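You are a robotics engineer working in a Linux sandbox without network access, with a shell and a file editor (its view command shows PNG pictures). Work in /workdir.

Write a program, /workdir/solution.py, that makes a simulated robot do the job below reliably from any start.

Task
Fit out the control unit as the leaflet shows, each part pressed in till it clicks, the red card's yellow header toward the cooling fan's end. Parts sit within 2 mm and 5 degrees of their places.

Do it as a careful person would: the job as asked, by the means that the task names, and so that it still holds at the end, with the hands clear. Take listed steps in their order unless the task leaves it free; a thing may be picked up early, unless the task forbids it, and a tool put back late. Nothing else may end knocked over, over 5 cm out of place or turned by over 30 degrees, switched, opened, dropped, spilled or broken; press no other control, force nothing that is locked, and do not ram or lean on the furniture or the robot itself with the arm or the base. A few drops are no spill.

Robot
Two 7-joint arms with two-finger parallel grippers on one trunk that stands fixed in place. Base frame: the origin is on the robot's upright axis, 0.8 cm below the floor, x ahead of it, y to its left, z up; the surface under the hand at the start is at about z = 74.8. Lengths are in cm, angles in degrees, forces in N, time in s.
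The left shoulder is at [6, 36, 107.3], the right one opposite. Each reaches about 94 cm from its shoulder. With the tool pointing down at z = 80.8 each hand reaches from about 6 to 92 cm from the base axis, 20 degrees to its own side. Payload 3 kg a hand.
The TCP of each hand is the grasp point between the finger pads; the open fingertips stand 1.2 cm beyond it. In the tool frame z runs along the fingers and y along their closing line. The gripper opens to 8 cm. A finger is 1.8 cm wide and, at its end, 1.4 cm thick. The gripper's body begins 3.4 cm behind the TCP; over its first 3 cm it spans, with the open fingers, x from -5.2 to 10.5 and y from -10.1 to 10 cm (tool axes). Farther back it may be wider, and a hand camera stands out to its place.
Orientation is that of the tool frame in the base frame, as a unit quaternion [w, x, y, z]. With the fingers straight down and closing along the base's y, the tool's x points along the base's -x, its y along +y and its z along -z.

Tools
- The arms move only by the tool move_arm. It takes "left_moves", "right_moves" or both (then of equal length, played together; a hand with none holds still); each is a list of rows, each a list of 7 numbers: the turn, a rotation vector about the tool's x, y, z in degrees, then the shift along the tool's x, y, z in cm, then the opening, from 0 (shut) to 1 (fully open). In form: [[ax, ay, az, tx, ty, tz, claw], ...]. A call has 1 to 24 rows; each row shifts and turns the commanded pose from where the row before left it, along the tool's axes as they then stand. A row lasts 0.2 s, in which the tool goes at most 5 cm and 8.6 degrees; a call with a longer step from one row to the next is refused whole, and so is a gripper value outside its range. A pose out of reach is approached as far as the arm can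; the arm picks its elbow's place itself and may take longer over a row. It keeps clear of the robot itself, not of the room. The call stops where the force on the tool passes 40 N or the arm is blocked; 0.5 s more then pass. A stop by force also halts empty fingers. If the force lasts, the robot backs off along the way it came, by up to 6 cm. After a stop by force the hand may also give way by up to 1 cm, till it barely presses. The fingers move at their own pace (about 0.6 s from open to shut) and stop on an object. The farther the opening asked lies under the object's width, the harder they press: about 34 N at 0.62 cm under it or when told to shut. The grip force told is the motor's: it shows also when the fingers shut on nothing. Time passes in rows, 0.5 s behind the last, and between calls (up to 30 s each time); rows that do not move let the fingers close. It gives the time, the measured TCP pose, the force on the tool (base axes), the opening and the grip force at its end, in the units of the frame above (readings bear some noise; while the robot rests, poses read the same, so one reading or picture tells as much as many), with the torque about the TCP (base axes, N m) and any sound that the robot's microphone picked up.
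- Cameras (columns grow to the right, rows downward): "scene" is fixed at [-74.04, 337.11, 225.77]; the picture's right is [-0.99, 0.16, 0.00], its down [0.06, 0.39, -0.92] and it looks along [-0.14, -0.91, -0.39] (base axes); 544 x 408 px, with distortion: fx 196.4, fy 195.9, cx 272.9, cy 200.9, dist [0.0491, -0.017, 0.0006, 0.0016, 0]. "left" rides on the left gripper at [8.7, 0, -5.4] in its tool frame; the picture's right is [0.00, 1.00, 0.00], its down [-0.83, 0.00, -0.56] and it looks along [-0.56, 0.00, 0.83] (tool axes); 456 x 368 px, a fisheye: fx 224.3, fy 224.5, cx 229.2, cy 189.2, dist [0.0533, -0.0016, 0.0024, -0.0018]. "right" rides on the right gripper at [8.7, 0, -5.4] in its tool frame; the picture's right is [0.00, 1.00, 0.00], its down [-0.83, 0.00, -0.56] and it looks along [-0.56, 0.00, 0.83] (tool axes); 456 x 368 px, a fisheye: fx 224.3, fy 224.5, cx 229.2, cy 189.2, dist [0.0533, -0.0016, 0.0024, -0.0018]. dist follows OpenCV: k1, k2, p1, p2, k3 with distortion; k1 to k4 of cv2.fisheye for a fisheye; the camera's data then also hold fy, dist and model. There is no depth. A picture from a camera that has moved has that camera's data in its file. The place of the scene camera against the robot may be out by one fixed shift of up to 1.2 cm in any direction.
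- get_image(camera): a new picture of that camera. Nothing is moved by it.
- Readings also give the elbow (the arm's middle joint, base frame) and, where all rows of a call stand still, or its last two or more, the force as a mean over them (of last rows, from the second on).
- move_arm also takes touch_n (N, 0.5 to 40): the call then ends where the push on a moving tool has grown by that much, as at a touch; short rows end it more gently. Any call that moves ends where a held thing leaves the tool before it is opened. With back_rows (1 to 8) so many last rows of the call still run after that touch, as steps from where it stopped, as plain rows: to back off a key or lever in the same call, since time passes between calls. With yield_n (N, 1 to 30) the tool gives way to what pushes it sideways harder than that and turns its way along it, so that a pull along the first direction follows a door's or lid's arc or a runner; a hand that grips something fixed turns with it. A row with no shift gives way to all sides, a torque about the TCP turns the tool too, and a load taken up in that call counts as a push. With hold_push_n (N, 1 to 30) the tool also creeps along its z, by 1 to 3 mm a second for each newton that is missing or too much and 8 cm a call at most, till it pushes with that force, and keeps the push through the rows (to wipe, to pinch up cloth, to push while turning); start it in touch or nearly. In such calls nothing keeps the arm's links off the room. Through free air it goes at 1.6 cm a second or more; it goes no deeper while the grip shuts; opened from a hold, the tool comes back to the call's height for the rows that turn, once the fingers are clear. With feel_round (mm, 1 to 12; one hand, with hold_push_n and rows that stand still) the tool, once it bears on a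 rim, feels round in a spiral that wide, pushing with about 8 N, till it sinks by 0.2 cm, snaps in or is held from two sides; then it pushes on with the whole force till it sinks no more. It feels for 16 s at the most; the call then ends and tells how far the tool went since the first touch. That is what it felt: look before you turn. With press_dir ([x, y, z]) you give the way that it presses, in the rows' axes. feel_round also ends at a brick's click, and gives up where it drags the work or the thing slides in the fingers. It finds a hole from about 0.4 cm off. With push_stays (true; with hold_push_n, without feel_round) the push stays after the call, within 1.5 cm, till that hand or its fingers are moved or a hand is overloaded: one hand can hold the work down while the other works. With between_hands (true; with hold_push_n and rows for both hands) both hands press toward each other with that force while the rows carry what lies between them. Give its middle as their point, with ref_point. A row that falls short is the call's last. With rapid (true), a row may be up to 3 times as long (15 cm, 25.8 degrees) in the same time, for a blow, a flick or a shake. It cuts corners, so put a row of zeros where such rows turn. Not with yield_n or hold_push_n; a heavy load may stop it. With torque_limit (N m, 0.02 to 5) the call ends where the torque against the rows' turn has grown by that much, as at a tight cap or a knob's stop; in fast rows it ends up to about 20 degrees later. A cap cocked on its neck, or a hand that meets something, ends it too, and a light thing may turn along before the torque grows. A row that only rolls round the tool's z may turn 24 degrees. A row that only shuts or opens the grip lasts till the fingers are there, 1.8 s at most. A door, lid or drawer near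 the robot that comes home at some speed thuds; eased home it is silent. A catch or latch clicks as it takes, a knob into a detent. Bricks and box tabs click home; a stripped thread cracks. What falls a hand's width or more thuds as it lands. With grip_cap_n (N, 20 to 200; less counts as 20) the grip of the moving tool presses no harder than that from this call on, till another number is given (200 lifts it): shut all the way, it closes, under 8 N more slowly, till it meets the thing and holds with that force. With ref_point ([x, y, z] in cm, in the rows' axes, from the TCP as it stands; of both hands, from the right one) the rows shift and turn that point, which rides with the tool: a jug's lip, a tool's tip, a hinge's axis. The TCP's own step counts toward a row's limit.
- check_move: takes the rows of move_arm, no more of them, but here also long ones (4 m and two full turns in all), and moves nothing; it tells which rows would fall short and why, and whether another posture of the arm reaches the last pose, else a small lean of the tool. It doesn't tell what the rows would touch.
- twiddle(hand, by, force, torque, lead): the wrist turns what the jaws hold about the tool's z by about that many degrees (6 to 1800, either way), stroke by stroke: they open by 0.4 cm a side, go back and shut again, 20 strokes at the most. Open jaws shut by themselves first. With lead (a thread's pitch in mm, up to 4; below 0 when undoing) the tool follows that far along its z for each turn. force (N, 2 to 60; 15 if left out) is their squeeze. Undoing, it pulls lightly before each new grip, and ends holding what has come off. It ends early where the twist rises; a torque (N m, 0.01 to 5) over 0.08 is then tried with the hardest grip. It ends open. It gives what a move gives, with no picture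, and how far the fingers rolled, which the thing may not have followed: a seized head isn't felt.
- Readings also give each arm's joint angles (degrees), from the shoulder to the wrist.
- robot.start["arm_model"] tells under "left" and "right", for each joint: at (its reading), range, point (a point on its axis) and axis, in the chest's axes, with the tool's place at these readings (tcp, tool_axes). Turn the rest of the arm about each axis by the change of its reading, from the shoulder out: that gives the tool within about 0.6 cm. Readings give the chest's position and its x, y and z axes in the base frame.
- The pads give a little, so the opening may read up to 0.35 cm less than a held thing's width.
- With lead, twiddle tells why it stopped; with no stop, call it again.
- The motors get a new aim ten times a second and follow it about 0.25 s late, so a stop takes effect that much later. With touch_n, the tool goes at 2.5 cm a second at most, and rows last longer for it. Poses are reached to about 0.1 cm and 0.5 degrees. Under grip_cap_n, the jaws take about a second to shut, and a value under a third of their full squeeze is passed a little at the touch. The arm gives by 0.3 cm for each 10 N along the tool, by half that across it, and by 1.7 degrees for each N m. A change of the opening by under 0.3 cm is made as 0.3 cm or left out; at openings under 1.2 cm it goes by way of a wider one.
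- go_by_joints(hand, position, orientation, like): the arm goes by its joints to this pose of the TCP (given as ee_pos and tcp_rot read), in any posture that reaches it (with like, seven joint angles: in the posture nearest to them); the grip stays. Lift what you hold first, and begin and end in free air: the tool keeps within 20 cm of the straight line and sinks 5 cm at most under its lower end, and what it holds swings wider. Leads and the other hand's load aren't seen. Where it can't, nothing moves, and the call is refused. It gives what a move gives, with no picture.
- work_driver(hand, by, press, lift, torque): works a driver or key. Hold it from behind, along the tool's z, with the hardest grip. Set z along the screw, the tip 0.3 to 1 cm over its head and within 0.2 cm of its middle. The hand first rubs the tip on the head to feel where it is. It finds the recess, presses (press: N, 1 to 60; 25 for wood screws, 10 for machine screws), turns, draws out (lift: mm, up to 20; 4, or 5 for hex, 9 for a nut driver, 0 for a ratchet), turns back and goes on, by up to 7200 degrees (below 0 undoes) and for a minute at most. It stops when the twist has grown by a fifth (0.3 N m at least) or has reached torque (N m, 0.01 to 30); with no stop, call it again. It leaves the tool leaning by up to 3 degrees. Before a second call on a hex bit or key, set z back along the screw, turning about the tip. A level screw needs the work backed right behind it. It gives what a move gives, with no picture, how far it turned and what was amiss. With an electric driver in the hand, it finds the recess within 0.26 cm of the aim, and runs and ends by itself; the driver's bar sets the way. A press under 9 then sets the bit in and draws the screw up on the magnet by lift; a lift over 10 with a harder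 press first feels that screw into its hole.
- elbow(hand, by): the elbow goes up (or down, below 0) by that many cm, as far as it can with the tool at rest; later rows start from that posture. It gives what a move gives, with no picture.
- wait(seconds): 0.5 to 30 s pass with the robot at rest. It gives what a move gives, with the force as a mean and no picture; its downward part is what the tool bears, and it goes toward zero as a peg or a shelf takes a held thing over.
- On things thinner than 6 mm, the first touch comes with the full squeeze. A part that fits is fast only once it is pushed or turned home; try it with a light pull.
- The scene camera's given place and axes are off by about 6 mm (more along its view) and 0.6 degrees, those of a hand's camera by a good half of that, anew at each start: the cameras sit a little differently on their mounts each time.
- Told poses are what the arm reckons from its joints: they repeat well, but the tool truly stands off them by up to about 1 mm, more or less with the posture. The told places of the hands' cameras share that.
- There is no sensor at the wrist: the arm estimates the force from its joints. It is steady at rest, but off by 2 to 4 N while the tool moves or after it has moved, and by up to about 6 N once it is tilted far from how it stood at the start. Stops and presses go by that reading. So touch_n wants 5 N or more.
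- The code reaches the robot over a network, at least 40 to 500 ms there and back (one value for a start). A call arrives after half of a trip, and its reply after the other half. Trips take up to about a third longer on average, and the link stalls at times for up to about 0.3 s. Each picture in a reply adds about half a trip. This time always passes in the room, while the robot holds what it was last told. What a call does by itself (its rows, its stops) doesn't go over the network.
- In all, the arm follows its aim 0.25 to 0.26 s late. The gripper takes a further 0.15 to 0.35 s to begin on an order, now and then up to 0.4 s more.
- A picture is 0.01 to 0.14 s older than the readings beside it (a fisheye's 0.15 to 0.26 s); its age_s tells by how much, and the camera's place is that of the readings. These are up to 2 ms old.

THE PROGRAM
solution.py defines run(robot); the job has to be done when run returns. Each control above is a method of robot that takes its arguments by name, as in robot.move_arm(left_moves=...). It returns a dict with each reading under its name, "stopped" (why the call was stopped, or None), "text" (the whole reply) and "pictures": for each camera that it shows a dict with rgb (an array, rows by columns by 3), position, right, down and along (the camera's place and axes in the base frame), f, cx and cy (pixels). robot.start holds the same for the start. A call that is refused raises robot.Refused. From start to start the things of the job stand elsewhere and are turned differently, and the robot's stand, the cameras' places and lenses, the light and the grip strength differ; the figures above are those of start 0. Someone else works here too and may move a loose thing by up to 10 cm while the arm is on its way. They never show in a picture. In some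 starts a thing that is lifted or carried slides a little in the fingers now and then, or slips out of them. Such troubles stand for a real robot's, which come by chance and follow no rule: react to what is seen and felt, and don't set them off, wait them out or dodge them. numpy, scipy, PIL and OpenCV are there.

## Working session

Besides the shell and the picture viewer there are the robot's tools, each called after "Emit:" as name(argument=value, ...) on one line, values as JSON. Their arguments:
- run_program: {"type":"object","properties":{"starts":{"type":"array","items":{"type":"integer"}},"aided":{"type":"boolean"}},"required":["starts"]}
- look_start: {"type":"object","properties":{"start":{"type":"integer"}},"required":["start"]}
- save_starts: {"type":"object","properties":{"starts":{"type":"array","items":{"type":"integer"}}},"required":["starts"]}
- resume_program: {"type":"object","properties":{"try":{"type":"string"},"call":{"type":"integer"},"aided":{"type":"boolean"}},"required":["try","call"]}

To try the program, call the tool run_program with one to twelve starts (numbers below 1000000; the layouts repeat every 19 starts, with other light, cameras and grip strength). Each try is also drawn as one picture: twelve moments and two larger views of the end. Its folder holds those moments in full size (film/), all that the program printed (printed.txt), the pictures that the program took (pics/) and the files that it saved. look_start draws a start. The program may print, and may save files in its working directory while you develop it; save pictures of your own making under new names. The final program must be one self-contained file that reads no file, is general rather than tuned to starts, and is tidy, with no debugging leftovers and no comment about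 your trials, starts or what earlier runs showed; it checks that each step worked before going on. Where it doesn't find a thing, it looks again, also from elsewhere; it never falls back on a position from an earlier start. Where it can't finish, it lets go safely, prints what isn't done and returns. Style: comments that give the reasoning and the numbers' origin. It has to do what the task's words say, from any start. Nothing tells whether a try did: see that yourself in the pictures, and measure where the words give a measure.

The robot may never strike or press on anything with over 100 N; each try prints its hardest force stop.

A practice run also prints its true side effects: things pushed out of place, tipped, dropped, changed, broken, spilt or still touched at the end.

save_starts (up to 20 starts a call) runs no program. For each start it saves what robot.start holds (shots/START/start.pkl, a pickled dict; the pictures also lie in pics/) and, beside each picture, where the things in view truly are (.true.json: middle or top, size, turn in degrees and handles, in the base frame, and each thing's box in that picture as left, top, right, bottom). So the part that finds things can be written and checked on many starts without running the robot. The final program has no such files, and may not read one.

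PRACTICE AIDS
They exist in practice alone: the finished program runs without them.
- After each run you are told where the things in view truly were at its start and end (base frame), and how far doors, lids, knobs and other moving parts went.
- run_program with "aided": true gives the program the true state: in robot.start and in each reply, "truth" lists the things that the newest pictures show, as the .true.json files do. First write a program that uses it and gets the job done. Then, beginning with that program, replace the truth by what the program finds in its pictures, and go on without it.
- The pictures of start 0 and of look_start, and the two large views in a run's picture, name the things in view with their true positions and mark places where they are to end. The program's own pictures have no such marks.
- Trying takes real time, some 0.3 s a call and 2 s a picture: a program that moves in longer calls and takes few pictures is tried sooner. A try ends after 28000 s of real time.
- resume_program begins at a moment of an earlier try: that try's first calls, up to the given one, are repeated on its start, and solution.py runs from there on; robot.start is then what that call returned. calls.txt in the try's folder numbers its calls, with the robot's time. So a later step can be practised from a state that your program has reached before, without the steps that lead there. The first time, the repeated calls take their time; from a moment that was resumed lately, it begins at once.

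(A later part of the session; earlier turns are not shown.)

```bash
cd /workdir && cat src/55_things.py src/57_marks.py src/60_scene.py
```

```text
# ------------------------------------------------------------ the loose parts

@dataclass(eq=False)
class Thing:
    """Something loose on the bench; of no kind if it is not one of the parts."""
    kind: Kind
    pose: np.ndarray
    boxes: Boxes   # in its own frame
    misfits: dict  # for each kind that it might be, how badly its outlines fit, in pixels
    views: list = None  # the close pictures of it
    top_known: bool = False


@dataclass(eq=False)
class Blob:
    """A patch of one colour in a picture, with its outline cast on the surface under it."""
    view: View
    colour: str
    shadow: np.ndarray
    cut: np.ndarray  # where that outline runs along a known thing, which may hide more of it
    area: float
    pixel: float   # cm to a pixel there
    yellow: bool
    middle: np.ndarray


BEARINGS = np.array([(np.cos(a), np.sin(a)) for a in np.arange(24) * np.pi / 12])


def floor_in(view, top, height):
    """The pixels beyond the bench's outline that show a pale floor, rather than a white part that juts out."""
    coarse = np.stack(np.meshgrid(*(np.arange(2.0, n, 4) for n in view.rgb.shape[1::-1])), -1)
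    beyond = cv2.resize(1 - cv2.erode(top, disc(3))[cells_of(view.on_level(coarse, height))], view.rgb.shape[1::-1])
    pale = np.float32(beyond * (view.likeness("white") > 0.45))
    light = view.tints[0]
    share, total = (cv2.blur(image, (61, 61)) for image in (pale, pale * light))
    return (beyond > 0) & (share > 0.15) & (light * share < np.maximum(1.15 * total, 1.1 * share))


def find_blobs(view, scene):
    """The patches of the parts' colours in a picture that are not on the control unit or the clutter."""
    blobs, height = [], scene.height
    for colour in ("warm", "blue", "green", "black", "white"):
        known = (scene.clutter + scene.unit_boxes()).grown(0.3)
        mask = (view.likeness(colour) > 0.45).astype(np.uint8)
        if colour == "white":  # the blurred rim of a warm thing passes for white
            mask &= 1 - cv2.dilate((view.likeness("warm") > 0.45).astype(np.uint8), disc(5))
            mask[floor_in(view, scene.top, height)] = 0
            # The leaflet, the chassis and the card's rest are white too, and a part may lie right beside them.
            pale = (scene.clutter + scene.unit_boxes()[:1] + scene.rest).grown(0.1)
            known += scene.rest.grown(0.3)
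            mask[mask > 0] = ~pale.hide(view.eye, view.on_level(np.argwhere(mask)[:, ::-1], height))
        if colour == "green":  # the wire entries nearly cut a terminal block in two
            mask = cv2.morphologyEx(mask, cv2.MORPH_CLOSE, disc(3))
        mask = cv2.morphologyEx(mask, cv2.MORPH_OPEN, disc(3))
        for contour in cv2.findContours(mask, cv2.RETR_EXTERNAL, cv2.CHAIN_APPROX_NONE)[0]:
            shadow = view.on_level(contour[:, 0].astype(float), height)
            area = cv2.contourArea(np.float32(shadow[:, :2]))
            if len(contour) >= 14 and (5 if colour == "black" else 0.8) < area < 150:
                inside = cv2.drawContours(np.zeros_like(mask), [contour], 0, 1, -1) & mask
                _, warmth, greenness = (np.median(tint[inside > 0]) for tint in view.tints)
                ray = shadow.mean(0) - view.eye
                middle = shadow.mean(0) + 0.8 * ray / ray[2]  # the parts' middles are some 0.8 cm up
                blobs.append(Blob(view, colour, shadow, known.hide(view.eye, shadow), area, np.linalg.norm(ray) / view.focal[0],
                                  greenness > -0.1 * warmth, middle[:2]))
    # The card's can and chips and the fan's hub are not things of their own.
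    hosts = [(b, cv2.convexHull(np.float32(b.shadow[:, :2]))) for b in blobs if b.colour in ("warm", "black")]
    return [b for b in blobs if b.cut.mean() < 0.5 and not any(
        host is not b and cv2.pointPolygonTest(hull, b.shadow.mean(0)[:2].tolist(), False) > 0 for host, hull in hosts)]


def resting_poses(kind):
    """How a part can lie, with how unusual that is: on its broadest face it is steadiest."""
    if kind is CARD:  # on its rest, or slipped half off it
        tilts = [t for t in itertools.product(range(-28, 29, 7), repeat=2) if np.hypot(*t) < 32]
        return [(turn((*tilt, 0)), 0.0) for tilt in tilts]
    faces = {0: turn(Y * 90), 1: turn(X * 90), 2: np.eye(4)}
    axes = (0, 2) if kind in (PILLAR, FAN) else (0, 1, 2)
    return [(faces[axis], 0.0 if axis == np.argmin(kind.size) else 0.35) for axis in axes]


def match_outlines(kind, blobs, height, scale):
    """The pose in which a part of this kind casts the blobs' outlines best, and the misfit in pixels.

    Outlines are compared by their extents in 24 directions, for each way to lie and each 4 degrees of turn.
    """
    rounding = blobs[0].pixel + 0.04  # blur and bevels take off the corners
    solids = [s for s in kind.solids if s.family == blobs[0].colour]
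    vertices = np.vstack([s.shrunk(rounding / scale).vertices(scale) for s in solids])
    faces, oddness = zip(*resting_poses(kind))
    yaws = np.array([turn(Z * yaw) for yaw in range(0, 360 if kind in (PILLAR, CARD) else 180, 4)])
    poses = (yaws[:, None] @ np.array(faces)).reshape(-1, 4, 4)
    turned = vertices @ poses[:, :3, :3].transpose(0, 2, 1)
    extents = turned[..., :2] @ BEARINGS.T
    poses[:, 2, 3] = resting = height - boxes_of(kind.solids, scale).at(poses).lowest()
    poses[:, :2, 3] = np.mean([b.middle for b in blobs], 0)
    unknowns = 3 if kind is CARD else 2  # only the card's height is not given by the bench
    for _ in range(3):
        misses, slopes = [], []
        for blob in blobs:
            eye, weight = blob.view.eye, 1 / (blob.pixel + 0.03)
            offset = poses[:, :3, 3] - eye
            spread = (height - eye[2]) / (offset[:, 2:] + turned[..., 2])
            cast = (spread[..., None] * (extents + (offset[:, :2] @ BEARINGS.T)[:, None])).max(1)
            seen = (blob.shadow - eye)[:, :2] @ BEARINGS.T
            miss = seen.max(0) + 0.5 * blob.pixel - cast - rounding * spread.mean()
            miss = np.where(blob.cut[seen.argmax(0)], np.maximum(miss, 0.3 * miss), miss)
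            misses.append(weight * (miss - np.clip(miss.mean(1, keepdims=True), -0.4 * blob.pixel, 0.4 * blob.pixel)))
            slopes.append(weight * np.dstack([spread.mean(1)[:, None, None] * BEARINGS, -cast / offset[:, 2:]])[..., :unknowns])
        J, transposed = np.hstack(slopes), np.hstack(slopes).transpose(0, 2, 1)
        poses[:, :unknowns, 3] += np.clip(np.linalg.solve(transposed @ J, transposed @ np.hstack(misses)[..., None])[..., 0], -1.5, 1.5)
    # A picture that shows only a piece of the thing must not spoil the others' verdict.
    misfit = np.minimum(np.sqrt(np.square(misses).mean(2)), 4).mean(0) + np.tile(oddness, len(yaws))
    # Nothing is sunk into the bench, and even on its rest the card's can is only 2.1 cm up.
    misfit += np.maximum(resting - poses[:, 2, 3] - 0.5, 0) + np.maximum(poses[:, 2, 3] - height - 2.7, 0)
    return poses[misfit.argmin()], misfit.min()


def make_things(blobs, height, scale):
    """Group the blobs of several pictures by place and colour, and tell what each group is."""
    groups = []
    for blob in sorted(blobs, key=lambda b: b.pixel * (1 + 3 * b.cut.mean())):
        home = [g for g in groups if g[0].colour == blob.colour and np.linalg.norm(g[0].middle - blob.middle) < 1.8]
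        if not home:
            groups.append([blob])
        elif len(home[0]) < 4 and all(b.view is not blob.view for b in home[0]):
            home[0].append(blob)
    things = []
    for group in groups:
        if len(group) == 1 and group[0].cut.any():
            continue
        colour, yellow = group[0].colour, np.mean([b.yellow for b in group]) > 0.5
        kinds = [k for k in KINDS if k.colour == colour and k is not CARD]
        if colour == "warm":  # the card measures 57 square cm; half of that will do, as it may lie aslant
            kinds = [ORANGE_RELAY, YELLOW_FUSE if yellow else RED_FUSE] + [CARD] * int(group[0].area > 28)
        matches = {kind: match_outlines(kind, group, height, scale) for kind in kinds}
        misfits = {kind: misfit for kind, (_, misfit) in matches.items()}
        kind = min(kinds, key=misfits.get)
        if misfits[kind] < 2.2:
            things.append(Thing(kind, matches[kind][0], boxes_of(kind.solids, scale), misfits))
        else:  # the card's rest, which is white and 1.2 cm high, parts that touch, or something as big as a spool
            pose, size = rectangle_round(group[0].shadow[:, :2], height)
            top, flange = (TALL, 1.0) if colour != "white" and size[0] > 6 else (1.2 * scale, 0.0)
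            things.append(Thing(None, pose, Boxes([np.eye(4)], [(size[0] / 2 + flange, size[1] / 2 + flange, top)]), misfits))
    return things


# ------------------------------------------------------- which end is the top

def marks_of(kind):
    """What tells a part's top: a tone, spots that have it, spots that don't, and the way their face looks."""
    def spots(xs, ys, zs):
        return np.array(list(itertools.product(xs, ys, zs)), float)

    x, y, z = np.array(kind.size) / 2
    if kind.ways:  # wire entries on both sides, above the middle
        entries = 0.762 * (np.arange(kind.ways) - (kind.ways - 1) / 2)
        return [("dark", spots(entries, [side * y], (0.4, 0.5, 0.6)), spots(entries, [side * y], (-0.5, -0.2)), side * Y)
                for side in (-1, 1)]
    if kind is PILLAR:  # the pin, which shows from all round, but not from an end
        return [("white", spots([0], [0], (1.5, 1.6, 1.7)), spots([0], [0], (-1.6, -1.7, -1.8)), None)]
    if kind is CARD:  # the yellow header, against the chips at the other end
        return [("pale", spots([3], (-1, 0, 1), [0.3]), spots([-3], (-1, 0, 1), [-0.5]), Z)]
    if kind is FAN:  # the hub, against the frame's corners; underneath it is as black as they are
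        return [("pale", spots((-0.2, 0.2), (-0.2, 0.2), [z]), spots((-1.55, 1.55), (-1.55, 1.55), [z]), Z)]
    across = np.linspace(-0.55, 0.55, 7) * x  # the rating, printed across the top
    return [("dark" if kind.colour in ("white", "yellow") else "pale",
             spots(across, (-0.12, 0, 0.12), [z]), spots(across, (-0.7, -0.55, 0.55, 0.7), [z]), Z)]


def facing_marks(kind, pose, scale, eye):
    """The marks that face the eye, with their spots in the base frame."""
    for tone, marked, plain, normal in marks_of(kind):
        toward = unit(eye - place(pose, scale * marked.mean(0))) @ pose[:3, :3]
        if abs(toward[2]) < 0.5 if normal is None else toward @ normal > 0.33:
            yield tone, place(pose, scale * marked), place(pose, scale * plain)


def mark_strengths(kind, pose, scale, view, blockers):
    """How clearly the picture shows each of the marks that this pose puts in its view."""
    return [np.subtract(*(view.sample(view.likeness(tone), view.pixels(p)).mean() for p in (marked, plain)))
            for tone, marked, plain in facing_marks(kind, pose, scale, view.eye)
            if view.sees(np.vstack([marked, plain]), blockers).all()]


def telling_strength(kind):
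    """A blank face gives 0.05 at the most, faint print 0.15, wire entries about 0.5 and the other marks more."""
    return 0.4 if kind in (PILLAR, CARD, FAN) else 0.25 if kind.ways else 0.11


def card_on_right_face(pose, scale, views):
    """The card's outline is the same from both faces. It lies face down if the pictures show red in place of its can."""
    can = place(pose, [scale * CARD.size[2] / 2 * Z])
    face_down = np.median([view.sample(view.likeness("warm"), view.pixels(can)) for view in views]) > 0.6
    return pose @ shift(2 * scale * np.array(PLATE.middle)) @ turn(X * 180) if face_down else pose


def lookalike_poses(kind, pose):
    """The poses that differ in how the part would go into its socket, but hardly in its outline."""
    if kind is CARD:
        return [pose, pose @ turn(Z * 180)]
    if kind is PILLAR and abs(pose[2, 2]) > 0.9:  # it cannot stand on its pin
        return [pose]
    x, y, z = kind.size
    quarters = [turn(axis * 90) for axis, a, b in ((X, y, z), (Y, x, z)) if abs(a - b) < 0.3]
    return [pose @ quarter @ flip for quarter in [np.eye(4)] + quarters for flip in (np.eye(4), turn(X * 180))]


# ------------------------------------------------------ what stands where

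WAYPOINTS = np.array(list(itertools.product(range(30, 85, 3), range(-54, 55, 3))), float)
# How far a falling part scatters: little if it lands on a face, much if it lands on an edge, as from a hand-over.
BOUNCE, TUMBLE = 7, 10


class Scene:
    """What is known of the bench and all that is on it."""

    def __init__(self):
        self.board, self.scale = shift(0, 0, BENCH_GUESS + BOARD_HEIGHT), 1.0
        self.outline = None      # of the bench's top
        self.top = None          # the grid's cells within it
        self.clutter = Boxes()   # the leaflet and the other big things
        self.rest = Boxes()      # the card's
        self.loss = None         # for each cell, a guess at how many of 100 parts that end there are not got back
        self.things = []
        self.fitted = []
        self.calibrated = False

    @property
    def height(self):
        return self.board[2, 3] - BOARD_HEIGHT * self.scale

    def inset(self, points):
        """How far the points lie inside the bench's outline."""
        return np.array([cv2.pointPolygonTest(self.outline, (float(p[0]), float(p[1])), True) for p in points])

    def fitted_boxes(self):
        """The fitted parts in the board's frame."""
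        return sum((boxes_of(s.kind.solids, self.scale).at(seated_pose(s, self.scale)) for s in self.fitted), Boxes())

    def unit_boxes(self):
        """The control unit as it stands now."""
        return (boxes_of([CHASSIS, *SOCKETS, *CAPACITORS, *STUDS], self.scale) + self.fitted_boxes()).at(self.board)

    def coloured(self, family):
        """All known things that may show in this colour."""
        placed = ([((*CHASSIS_RIM, *SOCKETS, *CAPACITORS, *STUDS), self.board)]
                  + [(s.kind.solids, self.board @ seated_pose(s, self.scale)) for s in self.fitted]
                  + [(t.kind.solids, t.pose) for t in self.things if t.kind])
        boxes = [boxes_of([s for s in solids if s.family == family], self.scale).at(pose) for solids, pose in placed]
        moved_rest = [t.boxes.at(t.pose) for t in self.things if not t.kind and family == "white" and t.boxes.halves[0, 1] > 2]
        return sum(boxes + moved_rest, self.clutter + self.rest if family == "white" else self.clutter)

    def loose_boxes(self, but=None, parts_only=False):
        return sum((t.boxes.at(t.pose) for t in self.things if t is not but and (t.kind or not parts_only)), Boxes())

    def obstacles(self, but=None):
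        return self.unit_boxes() + self.clutter + self.rest + self.loose_boxes(but)

    def hazard(self, points, scatter):
        """The loss to expect if a part falls at these points."""
        return gaussian_filter(self.loss, scatter / CELL)[cells_of(points)]

    def safest_ways(self, places):
        """For each place the hazard of carrying a part from there to the first one, and the next place on that way."""
        lengths = np.linalg.norm(places[:, None] - places, axis=2)
        a, b = np.nonzero(lengths < 14)
        legs = np.zeros_like(lengths)
        legs[a, b] = lengths[a, b] * self.hazard(np.linspace(places[a], places[b], 8), BOUNCE).mean(0) + 0.1
        return dijkstra(legs, indices=0, return_predecessors=True)

    def map_bench(self, views):
        """Find the bench's outline, the big things that stand on it, and where a fallen part is hard to get back."""
        bench, looks = map_of(views, "bench", self.height)
        pieces = patches(bench > 0, 5)  # what stands on it may cut it in two
        self.outline = cv2.convexHull(np.float32(np.vstack([piece for piece in pieces if len(piece) > len(pieces[0]) / 20])))
        corners = np.int32((self.outline - GRID[0, 0]) / CELL)[..., ::-1].copy()
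        self.top = cv2.fillConvexPoly(np.zeros(bench.shape, np.uint8), corners, 1)
        off_board = (abs(place(inverse(self.board), grid_at(0))[..., :2]) > np.array(CHASSIS.size[:2]) * self.scale / 2 + 1).any(-1)
        self.clutter, self.rest, points = Boxes(), Boxes(), grid_at(self.height + 2)
        # Together with its rest, the card would be wide enough to pass for clutter. A red spool has a misfit of 1.7 or more.
        cards = sum((t.boxes.at(t.pose) for t in self.things_in(views) if t.misfits.get(CARD, np.inf) < 1.5), Boxes())
        free = (self.top > 0) & off_board
        hidden = free & ~cards.grown(2).contain(points) & (looks > 0) & (bench == 0)
        for i, cells in enumerate(patches(hidden, 7.5)):
            pose, size = rectangle_round(cells, self.height)
            if i == 0 and size[0] > 30:
                self.clutter += leaflet_box(cells, hidden, self.height)
            else:
                self.clutter += Boxes([pose], [(size[0] / 2, size[1] / 2, TALL)])
        self.rest = spot_rest(views, free & ~self.clutter.contain(points), cards.grown(0.3), self.height)
        cluttered = self.clutter.grown(2).contain(points)
        self.loss = np.select([(self.top == 0) | (GRID[..., 0] > 90), cluttered, ~off_board], [100.0, 25, 15], 1)

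    def things_in(self, views):
        """The loose things that these pictures show whole, and from not too flat an angle."""
        def whole(blob):
            view, centre = blob.view, blob.shadow.mean(0)
            return (view.looks_down_on(centre) and self.inset([centre])[0] > -1.5
                    and view.sees(blob.shadow + 4 * blob.pixel * unit(blob.shadow - centre)).all())

        return make_things([blob for view in views for blob in find_blobs(view, self) if whole(blob)], self.height, self.scale)

    def note(self, views):
        """Bring the list of loose things up to date with these pictures."""
        blockers = self.unit_boxes() + self.clutter

        def absent(thing):
            centre = thing.pose[None, :3, 3]
            return any(v.sample(v.likeness("bench"), v.pixels(centre))[0] > 0.7 for v in views
                       if v.looks_down_on(centre[0]) and v.sees(centre, blockers)[0])

        seen = sorted(self.things_in(views), key=lambda thing: thing.misfits.get(thing.kind, np.inf))
        # Two things cannot be in one place: the newer and better fitting one stands for both.
        earlier, self.things, chassis = self.things, [], blockers[:1].grown(-0.8)
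        for thing in sorted(seen + earlier, key=lambda thing: not thing.kind):
            on_bench = self.inset([thing.pose[:3, 3]])[0] > (-0.7 if thing.kind else 1)
            if on_bench and not absent(thing) and thing.boxes.at(thing.pose).gap(self.loose_boxes() + chassis) > -0.25:
                self.things.append(thing)
```

```bash
cd /workdir && cat src/75_look.py src/77_fallen.py
```

```text
# -------------------------------------------------------------------- looking

def overview(body, offset):
    """Eight pictures that cover the bench, from 38 cm above it, where the hands clear all that stands there."""
    views = []
    for x, tilt, y in ((44, 18, 14), (44, 18, -14), (58, 25, -14), (58, 25, 14)):
        goals = {arm: tool_for_camera((x - offset, y + offset + 28 * arm.sign, 112), tilt, 0) for arm in body.arms}
        if views:
            move_together(goals)
        else:
            for arm in body.arms:
                body.travel(arm, goals[arm], meeting=True, opening=8)
        views += [arm.look() for arm in body.arms]
    return views


def tour_of_board(body, arm):
    """Six pictures of the board with the hand turned as differently as can be, to calibrate its camera."""
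    centre = body.scene.board[:3, 3]
    poses = np.array([tool_for_camera(centre + 23 * place(turn(Z * heading) @ turn(-Y * (tilt - 10)), Z), tilt, heading)
                      for heading in range(0, 360, 20) for tilt in (4, 20, 36, 52)])
    cost = body.effort(arm, poses)
    poses, cost = poses[np.isfinite(cost)], cost[np.isfinite(cost)]
    if not len(poses):
        return []
    chosen = [poses[cost.argmin()]]
    for _ in range(5):
        # A tilt tells as much as a turn about the vertical that is twice as large.
        novelty = [min(np.linalg.norm((pose - c)[:3, :3] * [[1], [1], [2]]) for c in chosen) for pose in poses]
        chosen.append(poses[np.argmax(novelty - 0.05 * cost)])
    rolls = arm.kinematics.solve(np.array(chosen))[0][:, 6]
    views = []
    for i in np.argsort(rolls * np.sign(rolls.mean() - arm.joints[6])):
        body.travel(arm, chosen[i])
        views.append(arm.look())
    return views


def survey(body, offset):
    """Find the board, the bench and all that is on it. The first survey also calibrates the cameras."""
    scene = body.scene
    views = overview(body, offset)
    if not scene.calibrated:
        for arm in body.arms:
            learn_palette(arm, views)
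    board, scale = spot_board(views, scene.board[2, 3], [scene.scale] if scene.calibrated else SCALES)
    if scene.calibrated:
        level = leeway_along(np.eye(3), (1, 1, 0), (0, 0, 3))
        scene.board, agreed = fit_pose(nearest_views(views, board[:3, 3]), LANDMARKS, scale, board, level, (6, 4, 2),
                                       scene.fitted_boxes().at(board))
    else:
        scene.board, scene.scale, _ = calibrate(views, board, scale, (6, 5, 4, 3))
        scene.map_bench(views)
        close = [view for arm in body.arms for view in tour_of_board(body, arm)]
        scene.board, scene.scale, agreed = calibrate(views + close, scene.board, scene.scale, (6, 4, 3, 2, 2))
        print("   calibrated", round(agreed, 2), round(scene.scale, 3))  # DEV
    if agreed <= 0.4:
        raise Trouble("the pictures do not agree on the board's place")
    scene.calibrated, scene.things = True, [thing for thing in scene.things if thing.kind]
    scene.map_bench(views)
    scene.note(views)


def viewpoints(centre, far):
    """Tool poses that show a point from all round, 41 degrees off the vertical, and a cost for the other distance."""
    ways = list(itertools.product((False, True), range(0, 360, 30), ((0, 22), (0, 37), (0, 54), (30, 54), (-30, 54))))
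    poses = [tool_for_camera(centre + (1.4 if farther else 1) * place(turn(Z * bearing), (12.5, 0, 14.5)), tilt, bearing + 180 + aside)
             for farther, bearing, (aside, tilt) in ways]
    return np.array(poses), np.array([2.4 * (way[0] != far) for way in ways])


def next_look(body, thing, views, unseen=(), far=False):
    """A picture of the whole thing from a new side, facing the most of these poses' marks; None if no hand gets near."""
    scene, centre = body.scene, thing.pose[:3, 3]
    poses, cost = viewpoints(centre, far or thing.kind is CARD)
    blockers = scene.obstacles(but=thing)
    corners = np.vstack([place(thing.pose, solid.vertices(scene.scale)) for solid in thing.kind.solids]) + 0.1 * Z
    for i, eye in enumerate((poses @ CAMERA)[:, :3, 3]):
        hidden = blockers.grown(0.1).hide(eye, corners)
        cost[i] += 2.5 * hidden.any() + 3 * hidden.mean()
        cost[i] -= 3 * min(2, sum(any(facing_marks(thing.kind, pose, scene.scale, eye)) for pose in unseen))
        cost[i] += sum(np.interp(unit(eye - centre) @ unit(view.eye - centre), (0.6, 0.95, 1), (0, 3, 12)) for view in views)
    # The hand on the thing's side is the first choice, as it does not send the other away.
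    costs = np.array([cost + body.effort(arm, poses) - np.clip(arm.sign * centre[1] / 15, -1.5, 1.5) for arm in body.arms])
    which, best = np.unravel_index(costs.argmin(), costs.shape)
    if np.isinf(costs.min()):
        return None
    body.travel(body.arms[which], poses[best], opening=8)
    return body.arms[which].look()


def look_round(body, kind, centre, count, far=False):
    """Pictures from all round a place where a part of this kind may be."""
    views = []
    for _ in range(count):
        views.append(next_look(body, Thing(kind, shift(centre), Boxes(), {}), views, far=far))
        if not views[-1]:
            raise Trouble(f"no hand gets near enough to see the {kind.name}")
    return views


def refit(scene, thing, views, reaches):
    """Fit a lying thing's pose to the pictures' edges; gives the pose and the agreement."""
    lifted = thing.kind is CARD
    leeway = leeway_along(thing.pose[:3, :3], (0.5, 0.5, 0.3 * lifted), (4 * lifted, 4 * lifted, 6))
    return fit_pose(views, thing.kind.outlined, scene.scale, thing.pose, leeway, reaches, scene.obstacles(but=thing))


def top_evidence(scene, thing, views):
    """For each of the thing's lookalike poses, the mean strength of its marks; NaN if no picture could show them."""
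    blockers, table = scene.obstacles(but=thing), []
    for view in views:
        own = refit(scene, thing, [view], (4, 2))[0]  # the print is too small to be hit with another picture's error
        table.append([mark_strengths(thing.kind, pose, scene.scale, view, blockers) for pose in lookalike_poses(thing.kind, own)])
    return np.array([np.mean(sum(column, []) or np.nan) for column in zip(*table)])


def examine(body, thing):
    """Look at a thing from close by till it is clear how it lies and which end is its top; None if it is not that part."""
    scene, kind, views = body.scene, thing.kind, []
    unseen = lookalike_poses(kind, thing.pose)
    faint = 0.6 * telling_strength(kind)  # what an end that cannot be seen counts for: just more than a blank one
    while len(views) < 5:
        views.append(next_look(body, thing, views, unseen))
        if not views[-1]:
            return None
        scene.note(views)
        same = [t for t in scene.things if t.kind is kind and np.linalg.norm(t.pose[:2, 3] - thing.pose[:2, 3]) < 1.5]
        if not same:
            return None
        thing = same[0]
        thing.pose, agreed = refit(scene, thing, views, (4, 2))
        if agreed < 0.25 and len(views) > 1:  # even a pillar's faint outline gives 0.6
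            return None
        poses, strengths = lookalike_poses(kind, thing.pose), top_evidence(scene, thing, views)
        best = np.argmax(np.nan_to_num(strengths, nan=faint))
        print("   examine", kind.name, np.round(strengths, 2), round(thing.misfits[kind], 2), round(agreed, 2))  # DEV
        clear = strengths[best] > telling_strength(kind) or len(poses) == 1
        unseen = [pose for pose, strength in zip(poses, strengths) if np.isnan(strength) and not clear]
        thing.pose, thing.views, thing.top_known = poses[best], views, clear or len(unseen) == 1 or strengths[best] > faint
        if clear and len(views) > 1:  # from one side alone, a part that stands can look like one that lies
            return thing
    if kind is CARD:
        thing.pose, thing.top_known = card_on_right_face(thing.pose, scene.scale, views), False
    return thing


# ------------------------------------------------------- finding a fallen part
# A fallen part may lie aslant, on the board or against something of its own colour, where its outline does not
# stand free. It is where all pictures show its colour and no known thing accounts for that.

def presence(scene, kind, views, points):
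    """For each point of a lattice: 1 if all pictures put an unknown thing of the part's colour there, below 0 if not."""
    family = kind.outlined[0].family
    hole = 3.6 if kind is CARD else 1.6 if kind is FAN else 0.6  # the can, the hub, print and wire entries
    shown = []
    for view in views:
        size = hole * view.focal[0] / np.linalg.norm(points.mean((0, 1, 2)) - view.eye)
        image = cv2.morphologyEx(view.likeness("bright green" if kind.ways else family), cv2.MORPH_CLOSE, disc(size))
        if kind is FAN:  # a dark gap between black things is no hub
            image = np.where(view.tints[0] > 0.6, image, view.likeness(family))
        shown.append(np.clip((view.sample(image, view.pixels(points)) - 0.35) / 0.2, -1, 1))
    likely = (np.sum(np.array(shown) > 0, 0) >= 2) & (points[..., 2] > scene.height) & (scene.top[cells_of(points)] > 0)
    known = scene.unit_boxes() + scene.clutter + scene.loose_boxes(parts_only=True)
    alike, pale = scene.coloured(family).grown(0.12), scene.coloured("white").grown(0.12)
    votes, inner = np.full(likely.shape, -0.5), cv2.erode(scene.top, disc(3))
    for chunk in np.array_split(np.argwhere(likely), 1 + likely.sum() // 4000):
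        cells = tuple(chunk.T)
        here, total = points[cells], 0
        for view, vote in zip(views, (s[cells] for s in shown)):
            behind = view.on_level(view.pixels(here), scene.height)
            explained = (inner[cells_of(behind)] == 0) | alike.hide(view.eye, behind)
            if kind is FAN:  # on the black heat sink, its pale hub gives it away
                explained &= (view.sample(view.tints[0], view.pixels(here)) < 0.8) | pale.hide(view.eye, here - 0.5 * unit(view.eye - here))
            total += view.sees(here, known) * np.where(vote > 0, vote * ~explained, 2 * vote)
        votes[cells] = np.where(known.contain(here), -0.3, np.maximum(total / len(views), -0.5))
    return votes


def guesses(kind, scale, points, votes):
    """Poses of a part that the votes bear out."""
    def climb(poses, probes, tilt=0, enough=0.2):
        """Improve poses by ever smaller random steps, so that these points of the part get more votes; the best first."""
        def score(poses):
            spots = probes @ poses[:, :3, :3].transpose(0, 2, 1) + poses[:, None, :3, 3] - points[0, 0, 0]
            return map_coordinates(votes, np.moveaxis(spots, -1, 0) / np.ptp(points[:2, 0, 0, 0]), order=1, cval=-0.5).mean(1)

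        poses, scores = np.array(poses), score(np.array(poses))
        for size in np.geomspace(1, 0.1, 120):
            steps = RANDOM.normal(0, size, (len(poses), 6)) * (0.3, 0.3, 0.3, tilt, tilt, 9)
            trials = poses.copy()
            trials[:, :3, 3] += steps[:, :3]
            trials[:, :3, :3] = Rotation.from_rotvec(steps[:, 3:], degrees=True).as_matrix() @ poses[:, :3, :3]
            tried = score(trials)
            poses[tried > scores], scores = trials[tried > scores], np.maximum(tried, scores)
        return poses[np.argsort(-scores)][:np.sum(scores > enough)]

    solid, cube = kind.outlined[0], lattice(0, (0.85,) * 3, 0.425).reshape(-1, 3)
    inner = scale * (cube[np.hypot(*cube.T[:2]) < (1 if kind is PILLAR else 2)] * solid.size / 2 + solid.middle)
    middle = shift(np.average(points.reshape(-1, 3), 0, np.maximum(gaussian_filter(votes, 1), 1e-3).ravel() ** 4))
    on_face = [np.eye(4)] if kind is CARD else [np.eye(4), turn(X * 90), turn(Y * 90)]
    headings = np.array([turn(Z * yaw) for yaw in range(0, 360, 8)])
    yield from climb([middle @ turn(RANDOM.normal(0, 15, 3)) @ heading @ way for way in on_face for heading in headings], inner, 9)[:24:2]
    if kind.ways:  # often only a terminal block's upper side is brighter than the board
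        for way in on_face + [turn(axis * 45) @ way for axis, way in zip((Y, X, X), on_face)]:
            upper = inner[np.trunc(cube / 0.8) @ way[2, :3] > 0.5] + 0.15 * way[2, :3]
            yield from climb(middle @ headings @ way @ shift(-upper.mean(0)), upper, enough=0.05)[:36:4]
    if kind is FAN:  # on the heat sink, its hub is the highest spot with many votes
        hub, rank = kind.extras[0].shrunk(0.25).vertices(scale), gaussian_filter(votes, 1) + 0.08 * points[..., 2]
        for pose in climb([shift(points.reshape(-1, 3)[rank.argmax()] - hub.mean(0))], hub):
            yield from pose @ headings[:12]


def best_fit(scene, kind, views, poses):
    """Of these rough poses, the one that fits the pictures' edges best where nothing else is, and its agreement."""
    leeway, obstacles = leeway_along(np.eye(3), (0.3,) * 3, (10,) * 3), scene.obstacles()
    fits = []
    for pose in poses:
        up, size = np.trunc(pose[2, :3] / 0.95), np.array(kind.size) - kind.edges[1]
        lit = [Solid("bright green", up * size / 2, (1 - abs(up)) * size)] if kind.ways and up.any() else []
        fits.append(fit_pose(views, [*kind.outlined, *lit], scene.scale, pose, leeway, (5, 3, 2), obstacles))
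    bulk = boxes_of(kind.outlined[:1], scene.scale)
    taken = obstacles[:1] + scene.fitted_boxes().at(scene.board) + scene.loose_boxes(parts_only=True)
    return max((fit for fit in fits if bulk.at(fit[0]).gap(taken) > -0.75), key=lambda fit: fit[1], default=(None, 0))


def identify(body, kind, spot):
    """The part of this kind that lies, in any way, at this spot; None if pictures from all round do not bear that out."""
    scene = body.scene
    views = look_round(body, kind, spot, 5)
    reach = max(kind.outlined[0].size) + 1
    points = lattice(spot, (reach, reach, 0.7 * reach), reach / 24)
    scene.things = [t for t in scene.things if t.kind or not t.boxes.grown(0.5).at(t.pose).contain(spot)]
    pose, agreed = best_fit(scene, kind, views, guesses(kind, scene.scale, points, presence(scene, kind, views, points)))
    if agreed <= 0.4:
        return None
    if kind is PILLAR:  # of all its turns about its axis, the one in which the usual grasps come from above
        pose = frame(Z + 0.01 * X, pose[:3, 2], pose[:3, 3])
    if kind is CARD:
        pose = card_on_right_face(pose, scene.scale, views)
    print("   located", np.round(pose[:3, 3], 2), np.round(pose[2, :3], 2), round(agreed, 2))  # DEV
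    return Thing(kind, pose, boxes_of(kind.solids, scene.scale), {kind: 0.0}, views)


def locate(body, kind, centre, views, ruled_out):
    """A part of this kind in these pictures from all round a place, or None. Spots that prove wrong are ruled out."""
    scene = body.scene
    points = lattice((*centre[:2], scene.height + 4), (20, 20, 3.8), 0.4)
    votes = gaussian_filter(presence(scene, kind, views, points), 0.7)
    votes *= np.interp(points[..., 2] - scene.height, (3, 8), (1, 0.5))  # it seldom stays on top of something
    votes *= np.interp(np.linalg.norm((points - centre)[..., :2], axis=-1), (2, 10), (1, 0.7))  # or gets far
    for _ in range(2):
        for wrong in ruled_out:
            votes[np.linalg.norm(points - wrong, axis=-1) < 2.5] *= 0.3
        spot = points[np.unravel_index(votes.argmax(), votes.shape)]
        print("   locate", kind.name, np.round(spot, 1), round(votes.max(), 2))  # DEV
        if votes.max() < 0.05:
            break
        if thing := identify(body, kind, spot):
            scene.things.append(thing)
            return thing
        ruled_out.append(spot)
    return None
```

```bash
cd /workdir && cat src/80_plan.py
```

```text
# ------------------------------------------------------------------- planning

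PLAY, TIGHT_PLAY = 0.6, 0.3  # between each finger and a part that it passes
RUN_UP = 11  # the hands meet and part along their fingers, from beyond each other's bulk
PAD_POINTS = np.array(list(itertools.product(np.linspace(-PAD, PAD, 9), [0], np.linspace(-0.4, FINGERTIP, 9))))
AXES = [sign * axis for axis in (X, Y, Z) for sign in (1, -1)]
SQUARE_TURNS = [frame(x, z) for x, z in itertools.product(AXES, AXES) if x @ z == 0]


@dataclass(eq=False)
class Grasp:
    pose: np.ndarray  # of the tool, in the part's frame
    width: float
    cost: float = 0.0

    def hand(self, play=PLAY):
        return padded_hand(self.width + 2 * play)


@dataclass(eq=False)
class Hold:
    """An arm that has a part in a grasp, with the part in a certain pose."""
    arm: Arm
    grasp: Grasp
    part: np.ndarray
    play: float = PLAY
    cost: float = 0.0

    @property
    def tool(self):
        return self.part @ self.grasp.pose


@dataclass
class Route:
    first: Hold
    last: Hold
    meeting: np.ndarray  # the part's pose as it passes from hand to hand; None if one hand keeps it
    cost: float
    to_seat: bool = False


def grasps_of(kind, scale):
    """The ways to take a part between the pads, from any side, straight or leaning about the closing line.

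    From the top the pads go as far down as the socket allows. From elsewhere they leave that much
    of the top free for the other hand, and stop 0.2 cm short of the far face, which lies on the bench.
    """
    half, hold = scale * np.array(kind.size) / 2, scale * kind.hold
    below_top = np.clip(half[2] - hold - 0.3, 0.9 - half[2], 0.85)
    grasps = []
    for square, lean in itertools.product(SQUARE_TURNS, (0, 15, -15, 30, -30, 43)):
        across, closing, approach = square[:3, :3].T
        if kind is CARD and (approach[2] >= 0 or not closing[1]):
            continue
        pose = square @ turn(Y * lean)
        pad = place(pose, PAD_POINTS)
        depth = hold - half[2] if approach[2] < 0 else below_top if approach[2] else min(half @ abs(approach) - 0.2, 0.85)
        origin = approach * (depth - (pad @ approach).max())
        if across[2]:
            origin += Z * (below_top - pad[:, 2].max())
        else:  # the middle of what the pads cover lies on the part's axis, so that a push does not tip it
            origin -= across * (pad[(pad + origin) @ approach > -half @ abs(approach)] @ across).mean()
        middle, width = span_of(kind, scale, closing)
        grasps.append(Grasp(shift(origin + middle * closing) @ pose, width, (abs(lean) / 20) ** 1.5 + 2 * abs(closing[2])))
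    if kind is CARD:  # face down, it is taken by its edges, beside where the other hand's fingers will go
        grasps += [Grasp(shift(x * X + scale * np.array(PLATE.middle)) @ turn(Z * yaw) @ turn(Y * lean) @ shift(-PAD_POINTS.mean(0)),
                         scale * PLATE.size[1], abs(lean) / 20)
                   for x, yaw, lean in itertools.product((-2.6, 2.6), (0, 180), (0, 15, -15, 30, -30))]
    return grasps


def span_of(kind, scale, closing):
    """The middle and the width of what the pads meet when they close along this line."""
    ends = np.vstack([solid.vertices(scale) for solid in kind.solids[:1 if kind is CARD else None]]) @ closing
    return (ends.max() + ends.min()) / 2, np.ptp(ends)


def squared(kind, closing):
    """The line of a part along which the pads come to bear when they close roughly along this one."""
    lines = [*AXES, unit(closing * (1, 1, 0))] if kind is PILLAR else AXES[2:] if kind is CARD else AXES  # no card stands on end
    return max(lines, key=lambda line: closing @ line)


def turned_square(kind, pose, axis):
    """A part's pose, turned as little as can be till it could bear on a plane that is square to this axis."""
    line = axis @ pose[:3, :3]
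    return pose @ turn_between(squared(kind, line), line)


def covered(kind, scale, pose):
    """The points of the pads that bear on a part, with the tool in this pose of the part's frame."""
    pad = place(pose, PAD_POINTS)
    return pad[(abs(pad) < scale * np.array(kind.size) / 2).all(1)]


def makeshift_grasp(thing, scale, numbers):
    """A grasp from above that may be askew, shallow and off the middle, by five numbers from -1 to 1; None if it would not hold."""
    yaw, roll, lean, aside, depth = numbers * (200, 25, 45, 1, 1)
    kind, half = thing.kind, scale * np.array(thing.kind.size) / 2
    pose = inverse(thing.pose) @ turn(Z * yaw) @ TOOL_DOWN @ turn((roll, lean, 0))
    across, closing, approach = pose[:3, :3].T
    square = squared(kind, closing)
    skew = np.degrees(np.arccos(min(square @ closing, 1)))
    if skew > 38 or (kind is CARD and not square[1]):
        return None
    middle, width = span_of(kind, scale, closing)
    least = 0.15 if kind is PILLAR else 0.5 - half @ abs(approach)  # a round thing has to be held past its middle
    pose[:3, 3] = (middle * closing + aside * (half @ abs(across)) * across
                   + (np.interp(depth, (-1, 1), (least, 0.5)) - FINGERTIP) * approach)
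    share = len(covered(kind, scale, pose)) / len(PAD_POINTS)
    cost = (skew / 12) ** 2 + abs(lean) / 30 + 10 * max(0.45 - share, 0) + 2 * aside ** 2
    return Grasp(pose, width, cost) if share > 0.15 else None


def tightness(gap):
    """A cost for passing an obstacle so closely; the fingers stray by about 0.2 cm on their way."""
    return 3 * max(0.6 - gap, 0) + 30 * max(0.3 - gap, 0)


def room_to_pass(giving, taking):
    """The least gap between the hands as one comes and shuts, and the other opens and leaves."""
    run_up = np.array([shift(0, 0, -back) for back in (0, 0.5, 1, 2, 4, 7)])
    return min(moving.gap((b.hand() + b.hand(0)).at(b.pose), 0.5).min() for a, b in ((giving, taking), (taking, giving))
               for moving in (a.hand(0).at(a.pose), a.hand().at(a.pose @ run_up)))


def best_spots(scene, costs, count):
    """The cheapest waypoints that lie well apart, as poses on the bench, each with its cost."""
    chosen = []
    for i in np.argsort(costs):
        if np.isfinite(costs[i]) and len(chosen) < count and all(np.linalg.norm(WAYPOINTS[i] - WAYPOINTS[chosen], axis=1) > 6):
            chosen.append(i)
    return [(shift(*WAYPOINTS[i], scene.height), costs[i]) for i in chosen]


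class Planner:
    """Finds a way for one part from where it is, on the bench or in this arm's hand, toward its seat."""

    def __init__(self, body, thing, seat=None, arm=None):
        self.body, self.scene, self.thing, self.seat, self.arm = body, body.scene, thing, seat, arm
        self.pose = arm.pose @ thing.pose if arm else thing.pose
        self.grasps = grasps_of(thing.kind, self.scene.scale)
        self.obstacles = self.scene.obstacles(but=thing)
        self.stretch = np.max([np.linalg.norm(WAYPOINTS - a.shoulder[:2], axis=1) for a in body.arms], 0)  # of the farther arm

    @cached_property
    def detours(self):
        """For each waypoint, the hazard of carrying the part there and on to its seat."""
        ends = [self.pose] + ([self.seat_poses()[0]] if self.seat else [])
        return sum(np.minimum(self.scene.safest_ways(np.vstack([end[:2, 3], WAYPOINTS]))[0][1:], 3000) for end in ends)

    @cached_property
    def spots(self):
        """Places to put the part down, with much room round them and in reach of both hands; the best first."""
        spots = np.array([shift(x, y, self.scene.height) for x, y in WAYPOINTS])
        room = np.minimum(Boxes([np.eye(4)], [(0.1, 0.1, 6)]).at(spots).gap(self.obstacles, 8), self.scene.inset(WAYPOINTS))
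        # The share of headings in which an upright hand could not get down to the bench there.
        barred = np.mean([padded_hand(8)[6:].at(spots @ turn(Z * yaw) @ raised(TOOL_DOWN, FINGERTIP)).gap(self.obstacles, 0.5) < 0.3
                          for yaw in range(0, 360, 45)], 0)
        costs = (0.02 * self.detours + 0.2 * self.scene.hazard(WAYPOINTS, BOUNCE)
                 + 0.3 * np.maximum(self.stretch + 8 - REACH, 0) + 6 * barred - room)
        return [spot for spot, _ in best_spots(self.scene, np.where(room > 3, costs, np.inf), 7)]

    @cached_property
    def meeting_spots(self):
        """The safest places for a hand-over, for less and more stretched arms, with their costs.

        It lasts as long as carrying the part for 3 m would.
        """
        costs = 0.7 * (self.scene.hazard(WAYPOINTS, TUMBLE) + self.detours / 300) + 0.05 * self.stretch
        return [spot for near, far in itertools.pairwise((0, 62, 68, 74, 80, 86))
                for spot in best_spots(self.scene, np.where((near < self.stretch) & (self.stretch <= far), costs - costs.min(), np.inf), 2)]

    def holds(self, grasps, poses, costs=0.0):
        """Each way to hold the part in one of these poses, with the hand coming straight from above."""
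        found = []
        for grasp, (pose, cost) in itertools.product(grasps, zip(poses, np.broadcast_to(costs, len(poses)))):
            tool = pose @ grasp.pose
            for play in (PLAY, TIGHT_PLAY) if tool[2, 2] < -0.7 else ():
                hand = grasp.hand(play)
                hover = self.body.stand_off(hand + self.thing.boxes.at(inverse(grasp.pose)), tool)
                gaps = hand.at(np.linspace(tool, hover, 5)).gap(self.obstacles, 1.0)
                gap = min(gaps.min(), gaps[-1] - 0.3, hand[6:].at(tool).lowest() - self.scene.height)
                if min(gap, hand.at(tool).lowest() - self.scene.height) > 0.03:
                    tight = tightness(gap) + 8 * (PLAY - play)
                    found.append((Hold(None, grasp, pose, play, cost + grasp.cost + tight), tool, hover))
                    break
        holds = []
        for arm in self.body.arms if found else ():
            strains = arm.kinematics.solve(np.array([f[1:] for f in found]).reshape(-1, 4, 4))[1].reshape(-1, 2).max(1)
            holds += [replace(hold, arm=arm, cost=hold.cost + s) for (hold, _, _), s in zip(found, strains) if np.isfinite(s)]
        return holds

    def makeshift_grasps(self):
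        """Grasps for where the proper ones have no room or reach: random ones, the best of which are varied again and again."""
        def fault(grasp):
            hand = grasp.hand(TIGHT_PLAY).at(self.pose @ grasp.pose)
            gap = min(hand.gap(self.obstacles, 1.0), hand[6:].lowest() - self.scene.height)
            return grasp.cost + tightness(gap) + 150 * max(0.1 - min(gap, hand.lowest() - self.scene.height), 0)

        numbers = RANDOM.uniform(-1, 1, (3000, 5))
        for spread in 0.8 ** np.arange(8):
            trials = [(grasp, row) for row in numbers if (grasp := makeshift_grasp(self.thing, self.scene.scale, row))]
            tools = np.array([self.pose @ grasp.pose for grasp, _ in trials])
            strains = np.min([arm.kinematics.solve(tools)[1] for arm in self.body.arms], 0)
            grasps, best = zip(*(trials[i] for i in np.argsort(strains + [fault(grasp) for grasp, _ in trials])[:25]))
            varied = np.repeat(best, 12, 0) + RANDOM.normal(0, spread, (12 * len(best), 5)) * (0.03, 0.15, 0.1, 0.3, 0.3)
            numbers = np.vstack([best, np.clip(varied, -1, 1)])
        return grasps

    def seat_poses(self):
        return self.scene.board @ seated_pose(self.seat, self.scene.scale) @ np.array(symmetries(self.seat.kind))

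    def bench_poses(self, turns, over=0.2):
        """Poses of the part, turned in these ways, so high over the free spots, and their costs: the flatter the better."""
        turns = np.array(turns)
        turns[:, 2, 3] += over - self.thing.boxes.at(turns).lowest()
        poses = np.array([spot @ t for spot in self.spots for t in turns]).reshape(-1, 4, 4)
        costs = np.add.outer(0.5 * np.arange(len(self.spots)), turns[:, 2, 3] + 3 * (turns[:, 2, 2] < -0.5)).ravel()
        costs += RANDOM.uniform(0, 1.2, len(costs))  # so that a choice that did not help is not made again and again
        free = self.thing.boxes.at(poses).gap(self.obstacles) > 1.5
        return poses[free], costs[free]

    def meeting(self, first, last):
        """The best pose for the part to pass from hand to hand, low over the bench, and its cost.

        The hands lean toward each other by equal amounts, each from its own side.
        """
        room = room_to_pass(first.grasp, last.grasp)
        if room < 0.02:
            return None, np.inf
        giving, taking = first.grasp.pose[:3, 2], last.grasp.pose[:3, 2]
        down = giving + taking if giving @ taking > -0.95 else first.grasp.pose[:3, 0]
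        level = frame(-first.arm.sign * Y, -Z) @ inverse(frame(giving - taking, down))
        ways = list(itertools.product(self.meeting_spots, (0, 25, -25, 50, -50), (0, 25, -25, 90, -90, 180)))
        poses = np.array([spot @ turn(Z * heading) @ turn(Y * roll) @ level for (spot, _), heading, roll in ways])
        stations = [(hold, hold.grasp.pose @ shift(0, 0, -back)) for hold in (first, last) for back in (0, RUN_UP)]
        hands = sum((hold.grasp.hand().at(station) for hold, station in stations), Boxes())
        poses = self.body.hover(hands + self.thing.boxes, poses)
        cost = np.array([risk + abs(heading) / 25 + min(abs(roll), 50) / 25 for (_, risk), heading, roll in ways])
        cost[(poses[:, 2, :3] @ np.transpose([giving, taking])).max(1) > 0.1] = np.inf  # no hand points upward
        cost[self.body.clearance(hands, poses, self.obstacles) < ROOM] = np.inf
        for hold, station in stations:
            if np.isfinite(cost).any():
                cost[np.isfinite(cost)] += hold.arm.kinematics.solve(poses[np.isfinite(cost)] @ station)[1] / 2
        return poses[cost.argmin()], cost.min() + 30 * max(0.15 - room, 0)

    def connect(self, firsts, lasts):
        """The cheapest route from one of the first holds to one of the last, or None."""
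        best, meetings = None, {}
        for first, last in sorted(itertools.product(firsts, lasts), key=lambda pair: pair[0].cost + pair[1].cost):
            meeting, cost = None, first.cost + last.cost
            if best and best.cost <= cost:
                break
            if (first.arm is last.arm) != (first.grasp is last.grasp):  # a new grasp takes the other hand
                continue
            if first.arm is not last.arm:
                pair = first, last.grasp
                meetings[pair] = meetings.get(pair) or self.meeting(first, last)
                meeting, cost = meetings[pair][0], cost + meetings[pair][1]
            if cost < (best.cost if best else np.inf):
                best = Route(first, last, meeting, cost)
        return best

    def can_press(self, grasp):
        """Whether the pads have enough of the part, so near its axis that a push does not tip it."""
        bearing = covered(self.thing.kind, self.scene.scale, grasp.pose)
        return len(bearing) >= 10 and np.linalg.norm(bearing.mean(0)[:2]) < 0.4

    def route_to_seat(self, firsts):
        grasps = self.grasps + [hold.grasp for hold in firsts if self.arm and self.can_press(hold.grasp)]
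        route = self.connect(firsts, self.holds(grasps, self.seat_poses()))
        return route and replace(route, to_seat=True)

    def route_upright(self, firsts):
        """A route that stands a lying part up: then any grasp by its top can be had."""
        lying = [hold for hold in firsts if hold.grasp.pose[2, 2] > -0.7]
        return lying and self.connect(lying, self.holds(self.grasps, *self.bench_poses([np.eye(4), turn(Z * 90)])))

    def routes_aside(self, firsts):
        """Routes that lay the part on a face or, failing that, let it go with the fingertips on the bench."""
        for square, first in itertools.product((True, False), sorted(firsts, key=lambda hold: hold.cost)[:8]):
            pose = TOOL_DOWN @ inverse(first.grasp.pose)
            pose, over = (turned_square(self.thing.kind, pose, Z), 0.2) if square else (pose, 1.5)
            turns = [turn(Z * yaw) @ pose for yaw in range(0, 360, 60)]
            yield self.connect([first], self.holds([first.grasp], *self.bench_poses(turns, over)))

    def routes(self):
        if self.arm:
            firsts = [Hold(self.arm, Grasp(inverse(self.thing.pose), self.arm.opening), self.pose)]
        else:
            firsts = self.holds(self.grasps, [self.pose])
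        if self.seat and firsts and self.thing.top_known:
            yield self.route_to_seat(firsts)
        if self.seat and (self.thing.top_known or self.thing.kind is CARD):  # the card has to lie face up to show its header
            yield self.route_upright(firsts)
        yield from self.routes_aside(firsts)
        if not self.arm:
            yield from self.routes_aside(self.holds(self.makeshift_grasps(), [self.pose]))

    def route(self):
        """The way to the seat; with no seat or no way there, to a free spot, where the part can be taken anew."""
        return next(filter(None, self.routes()), None)
```

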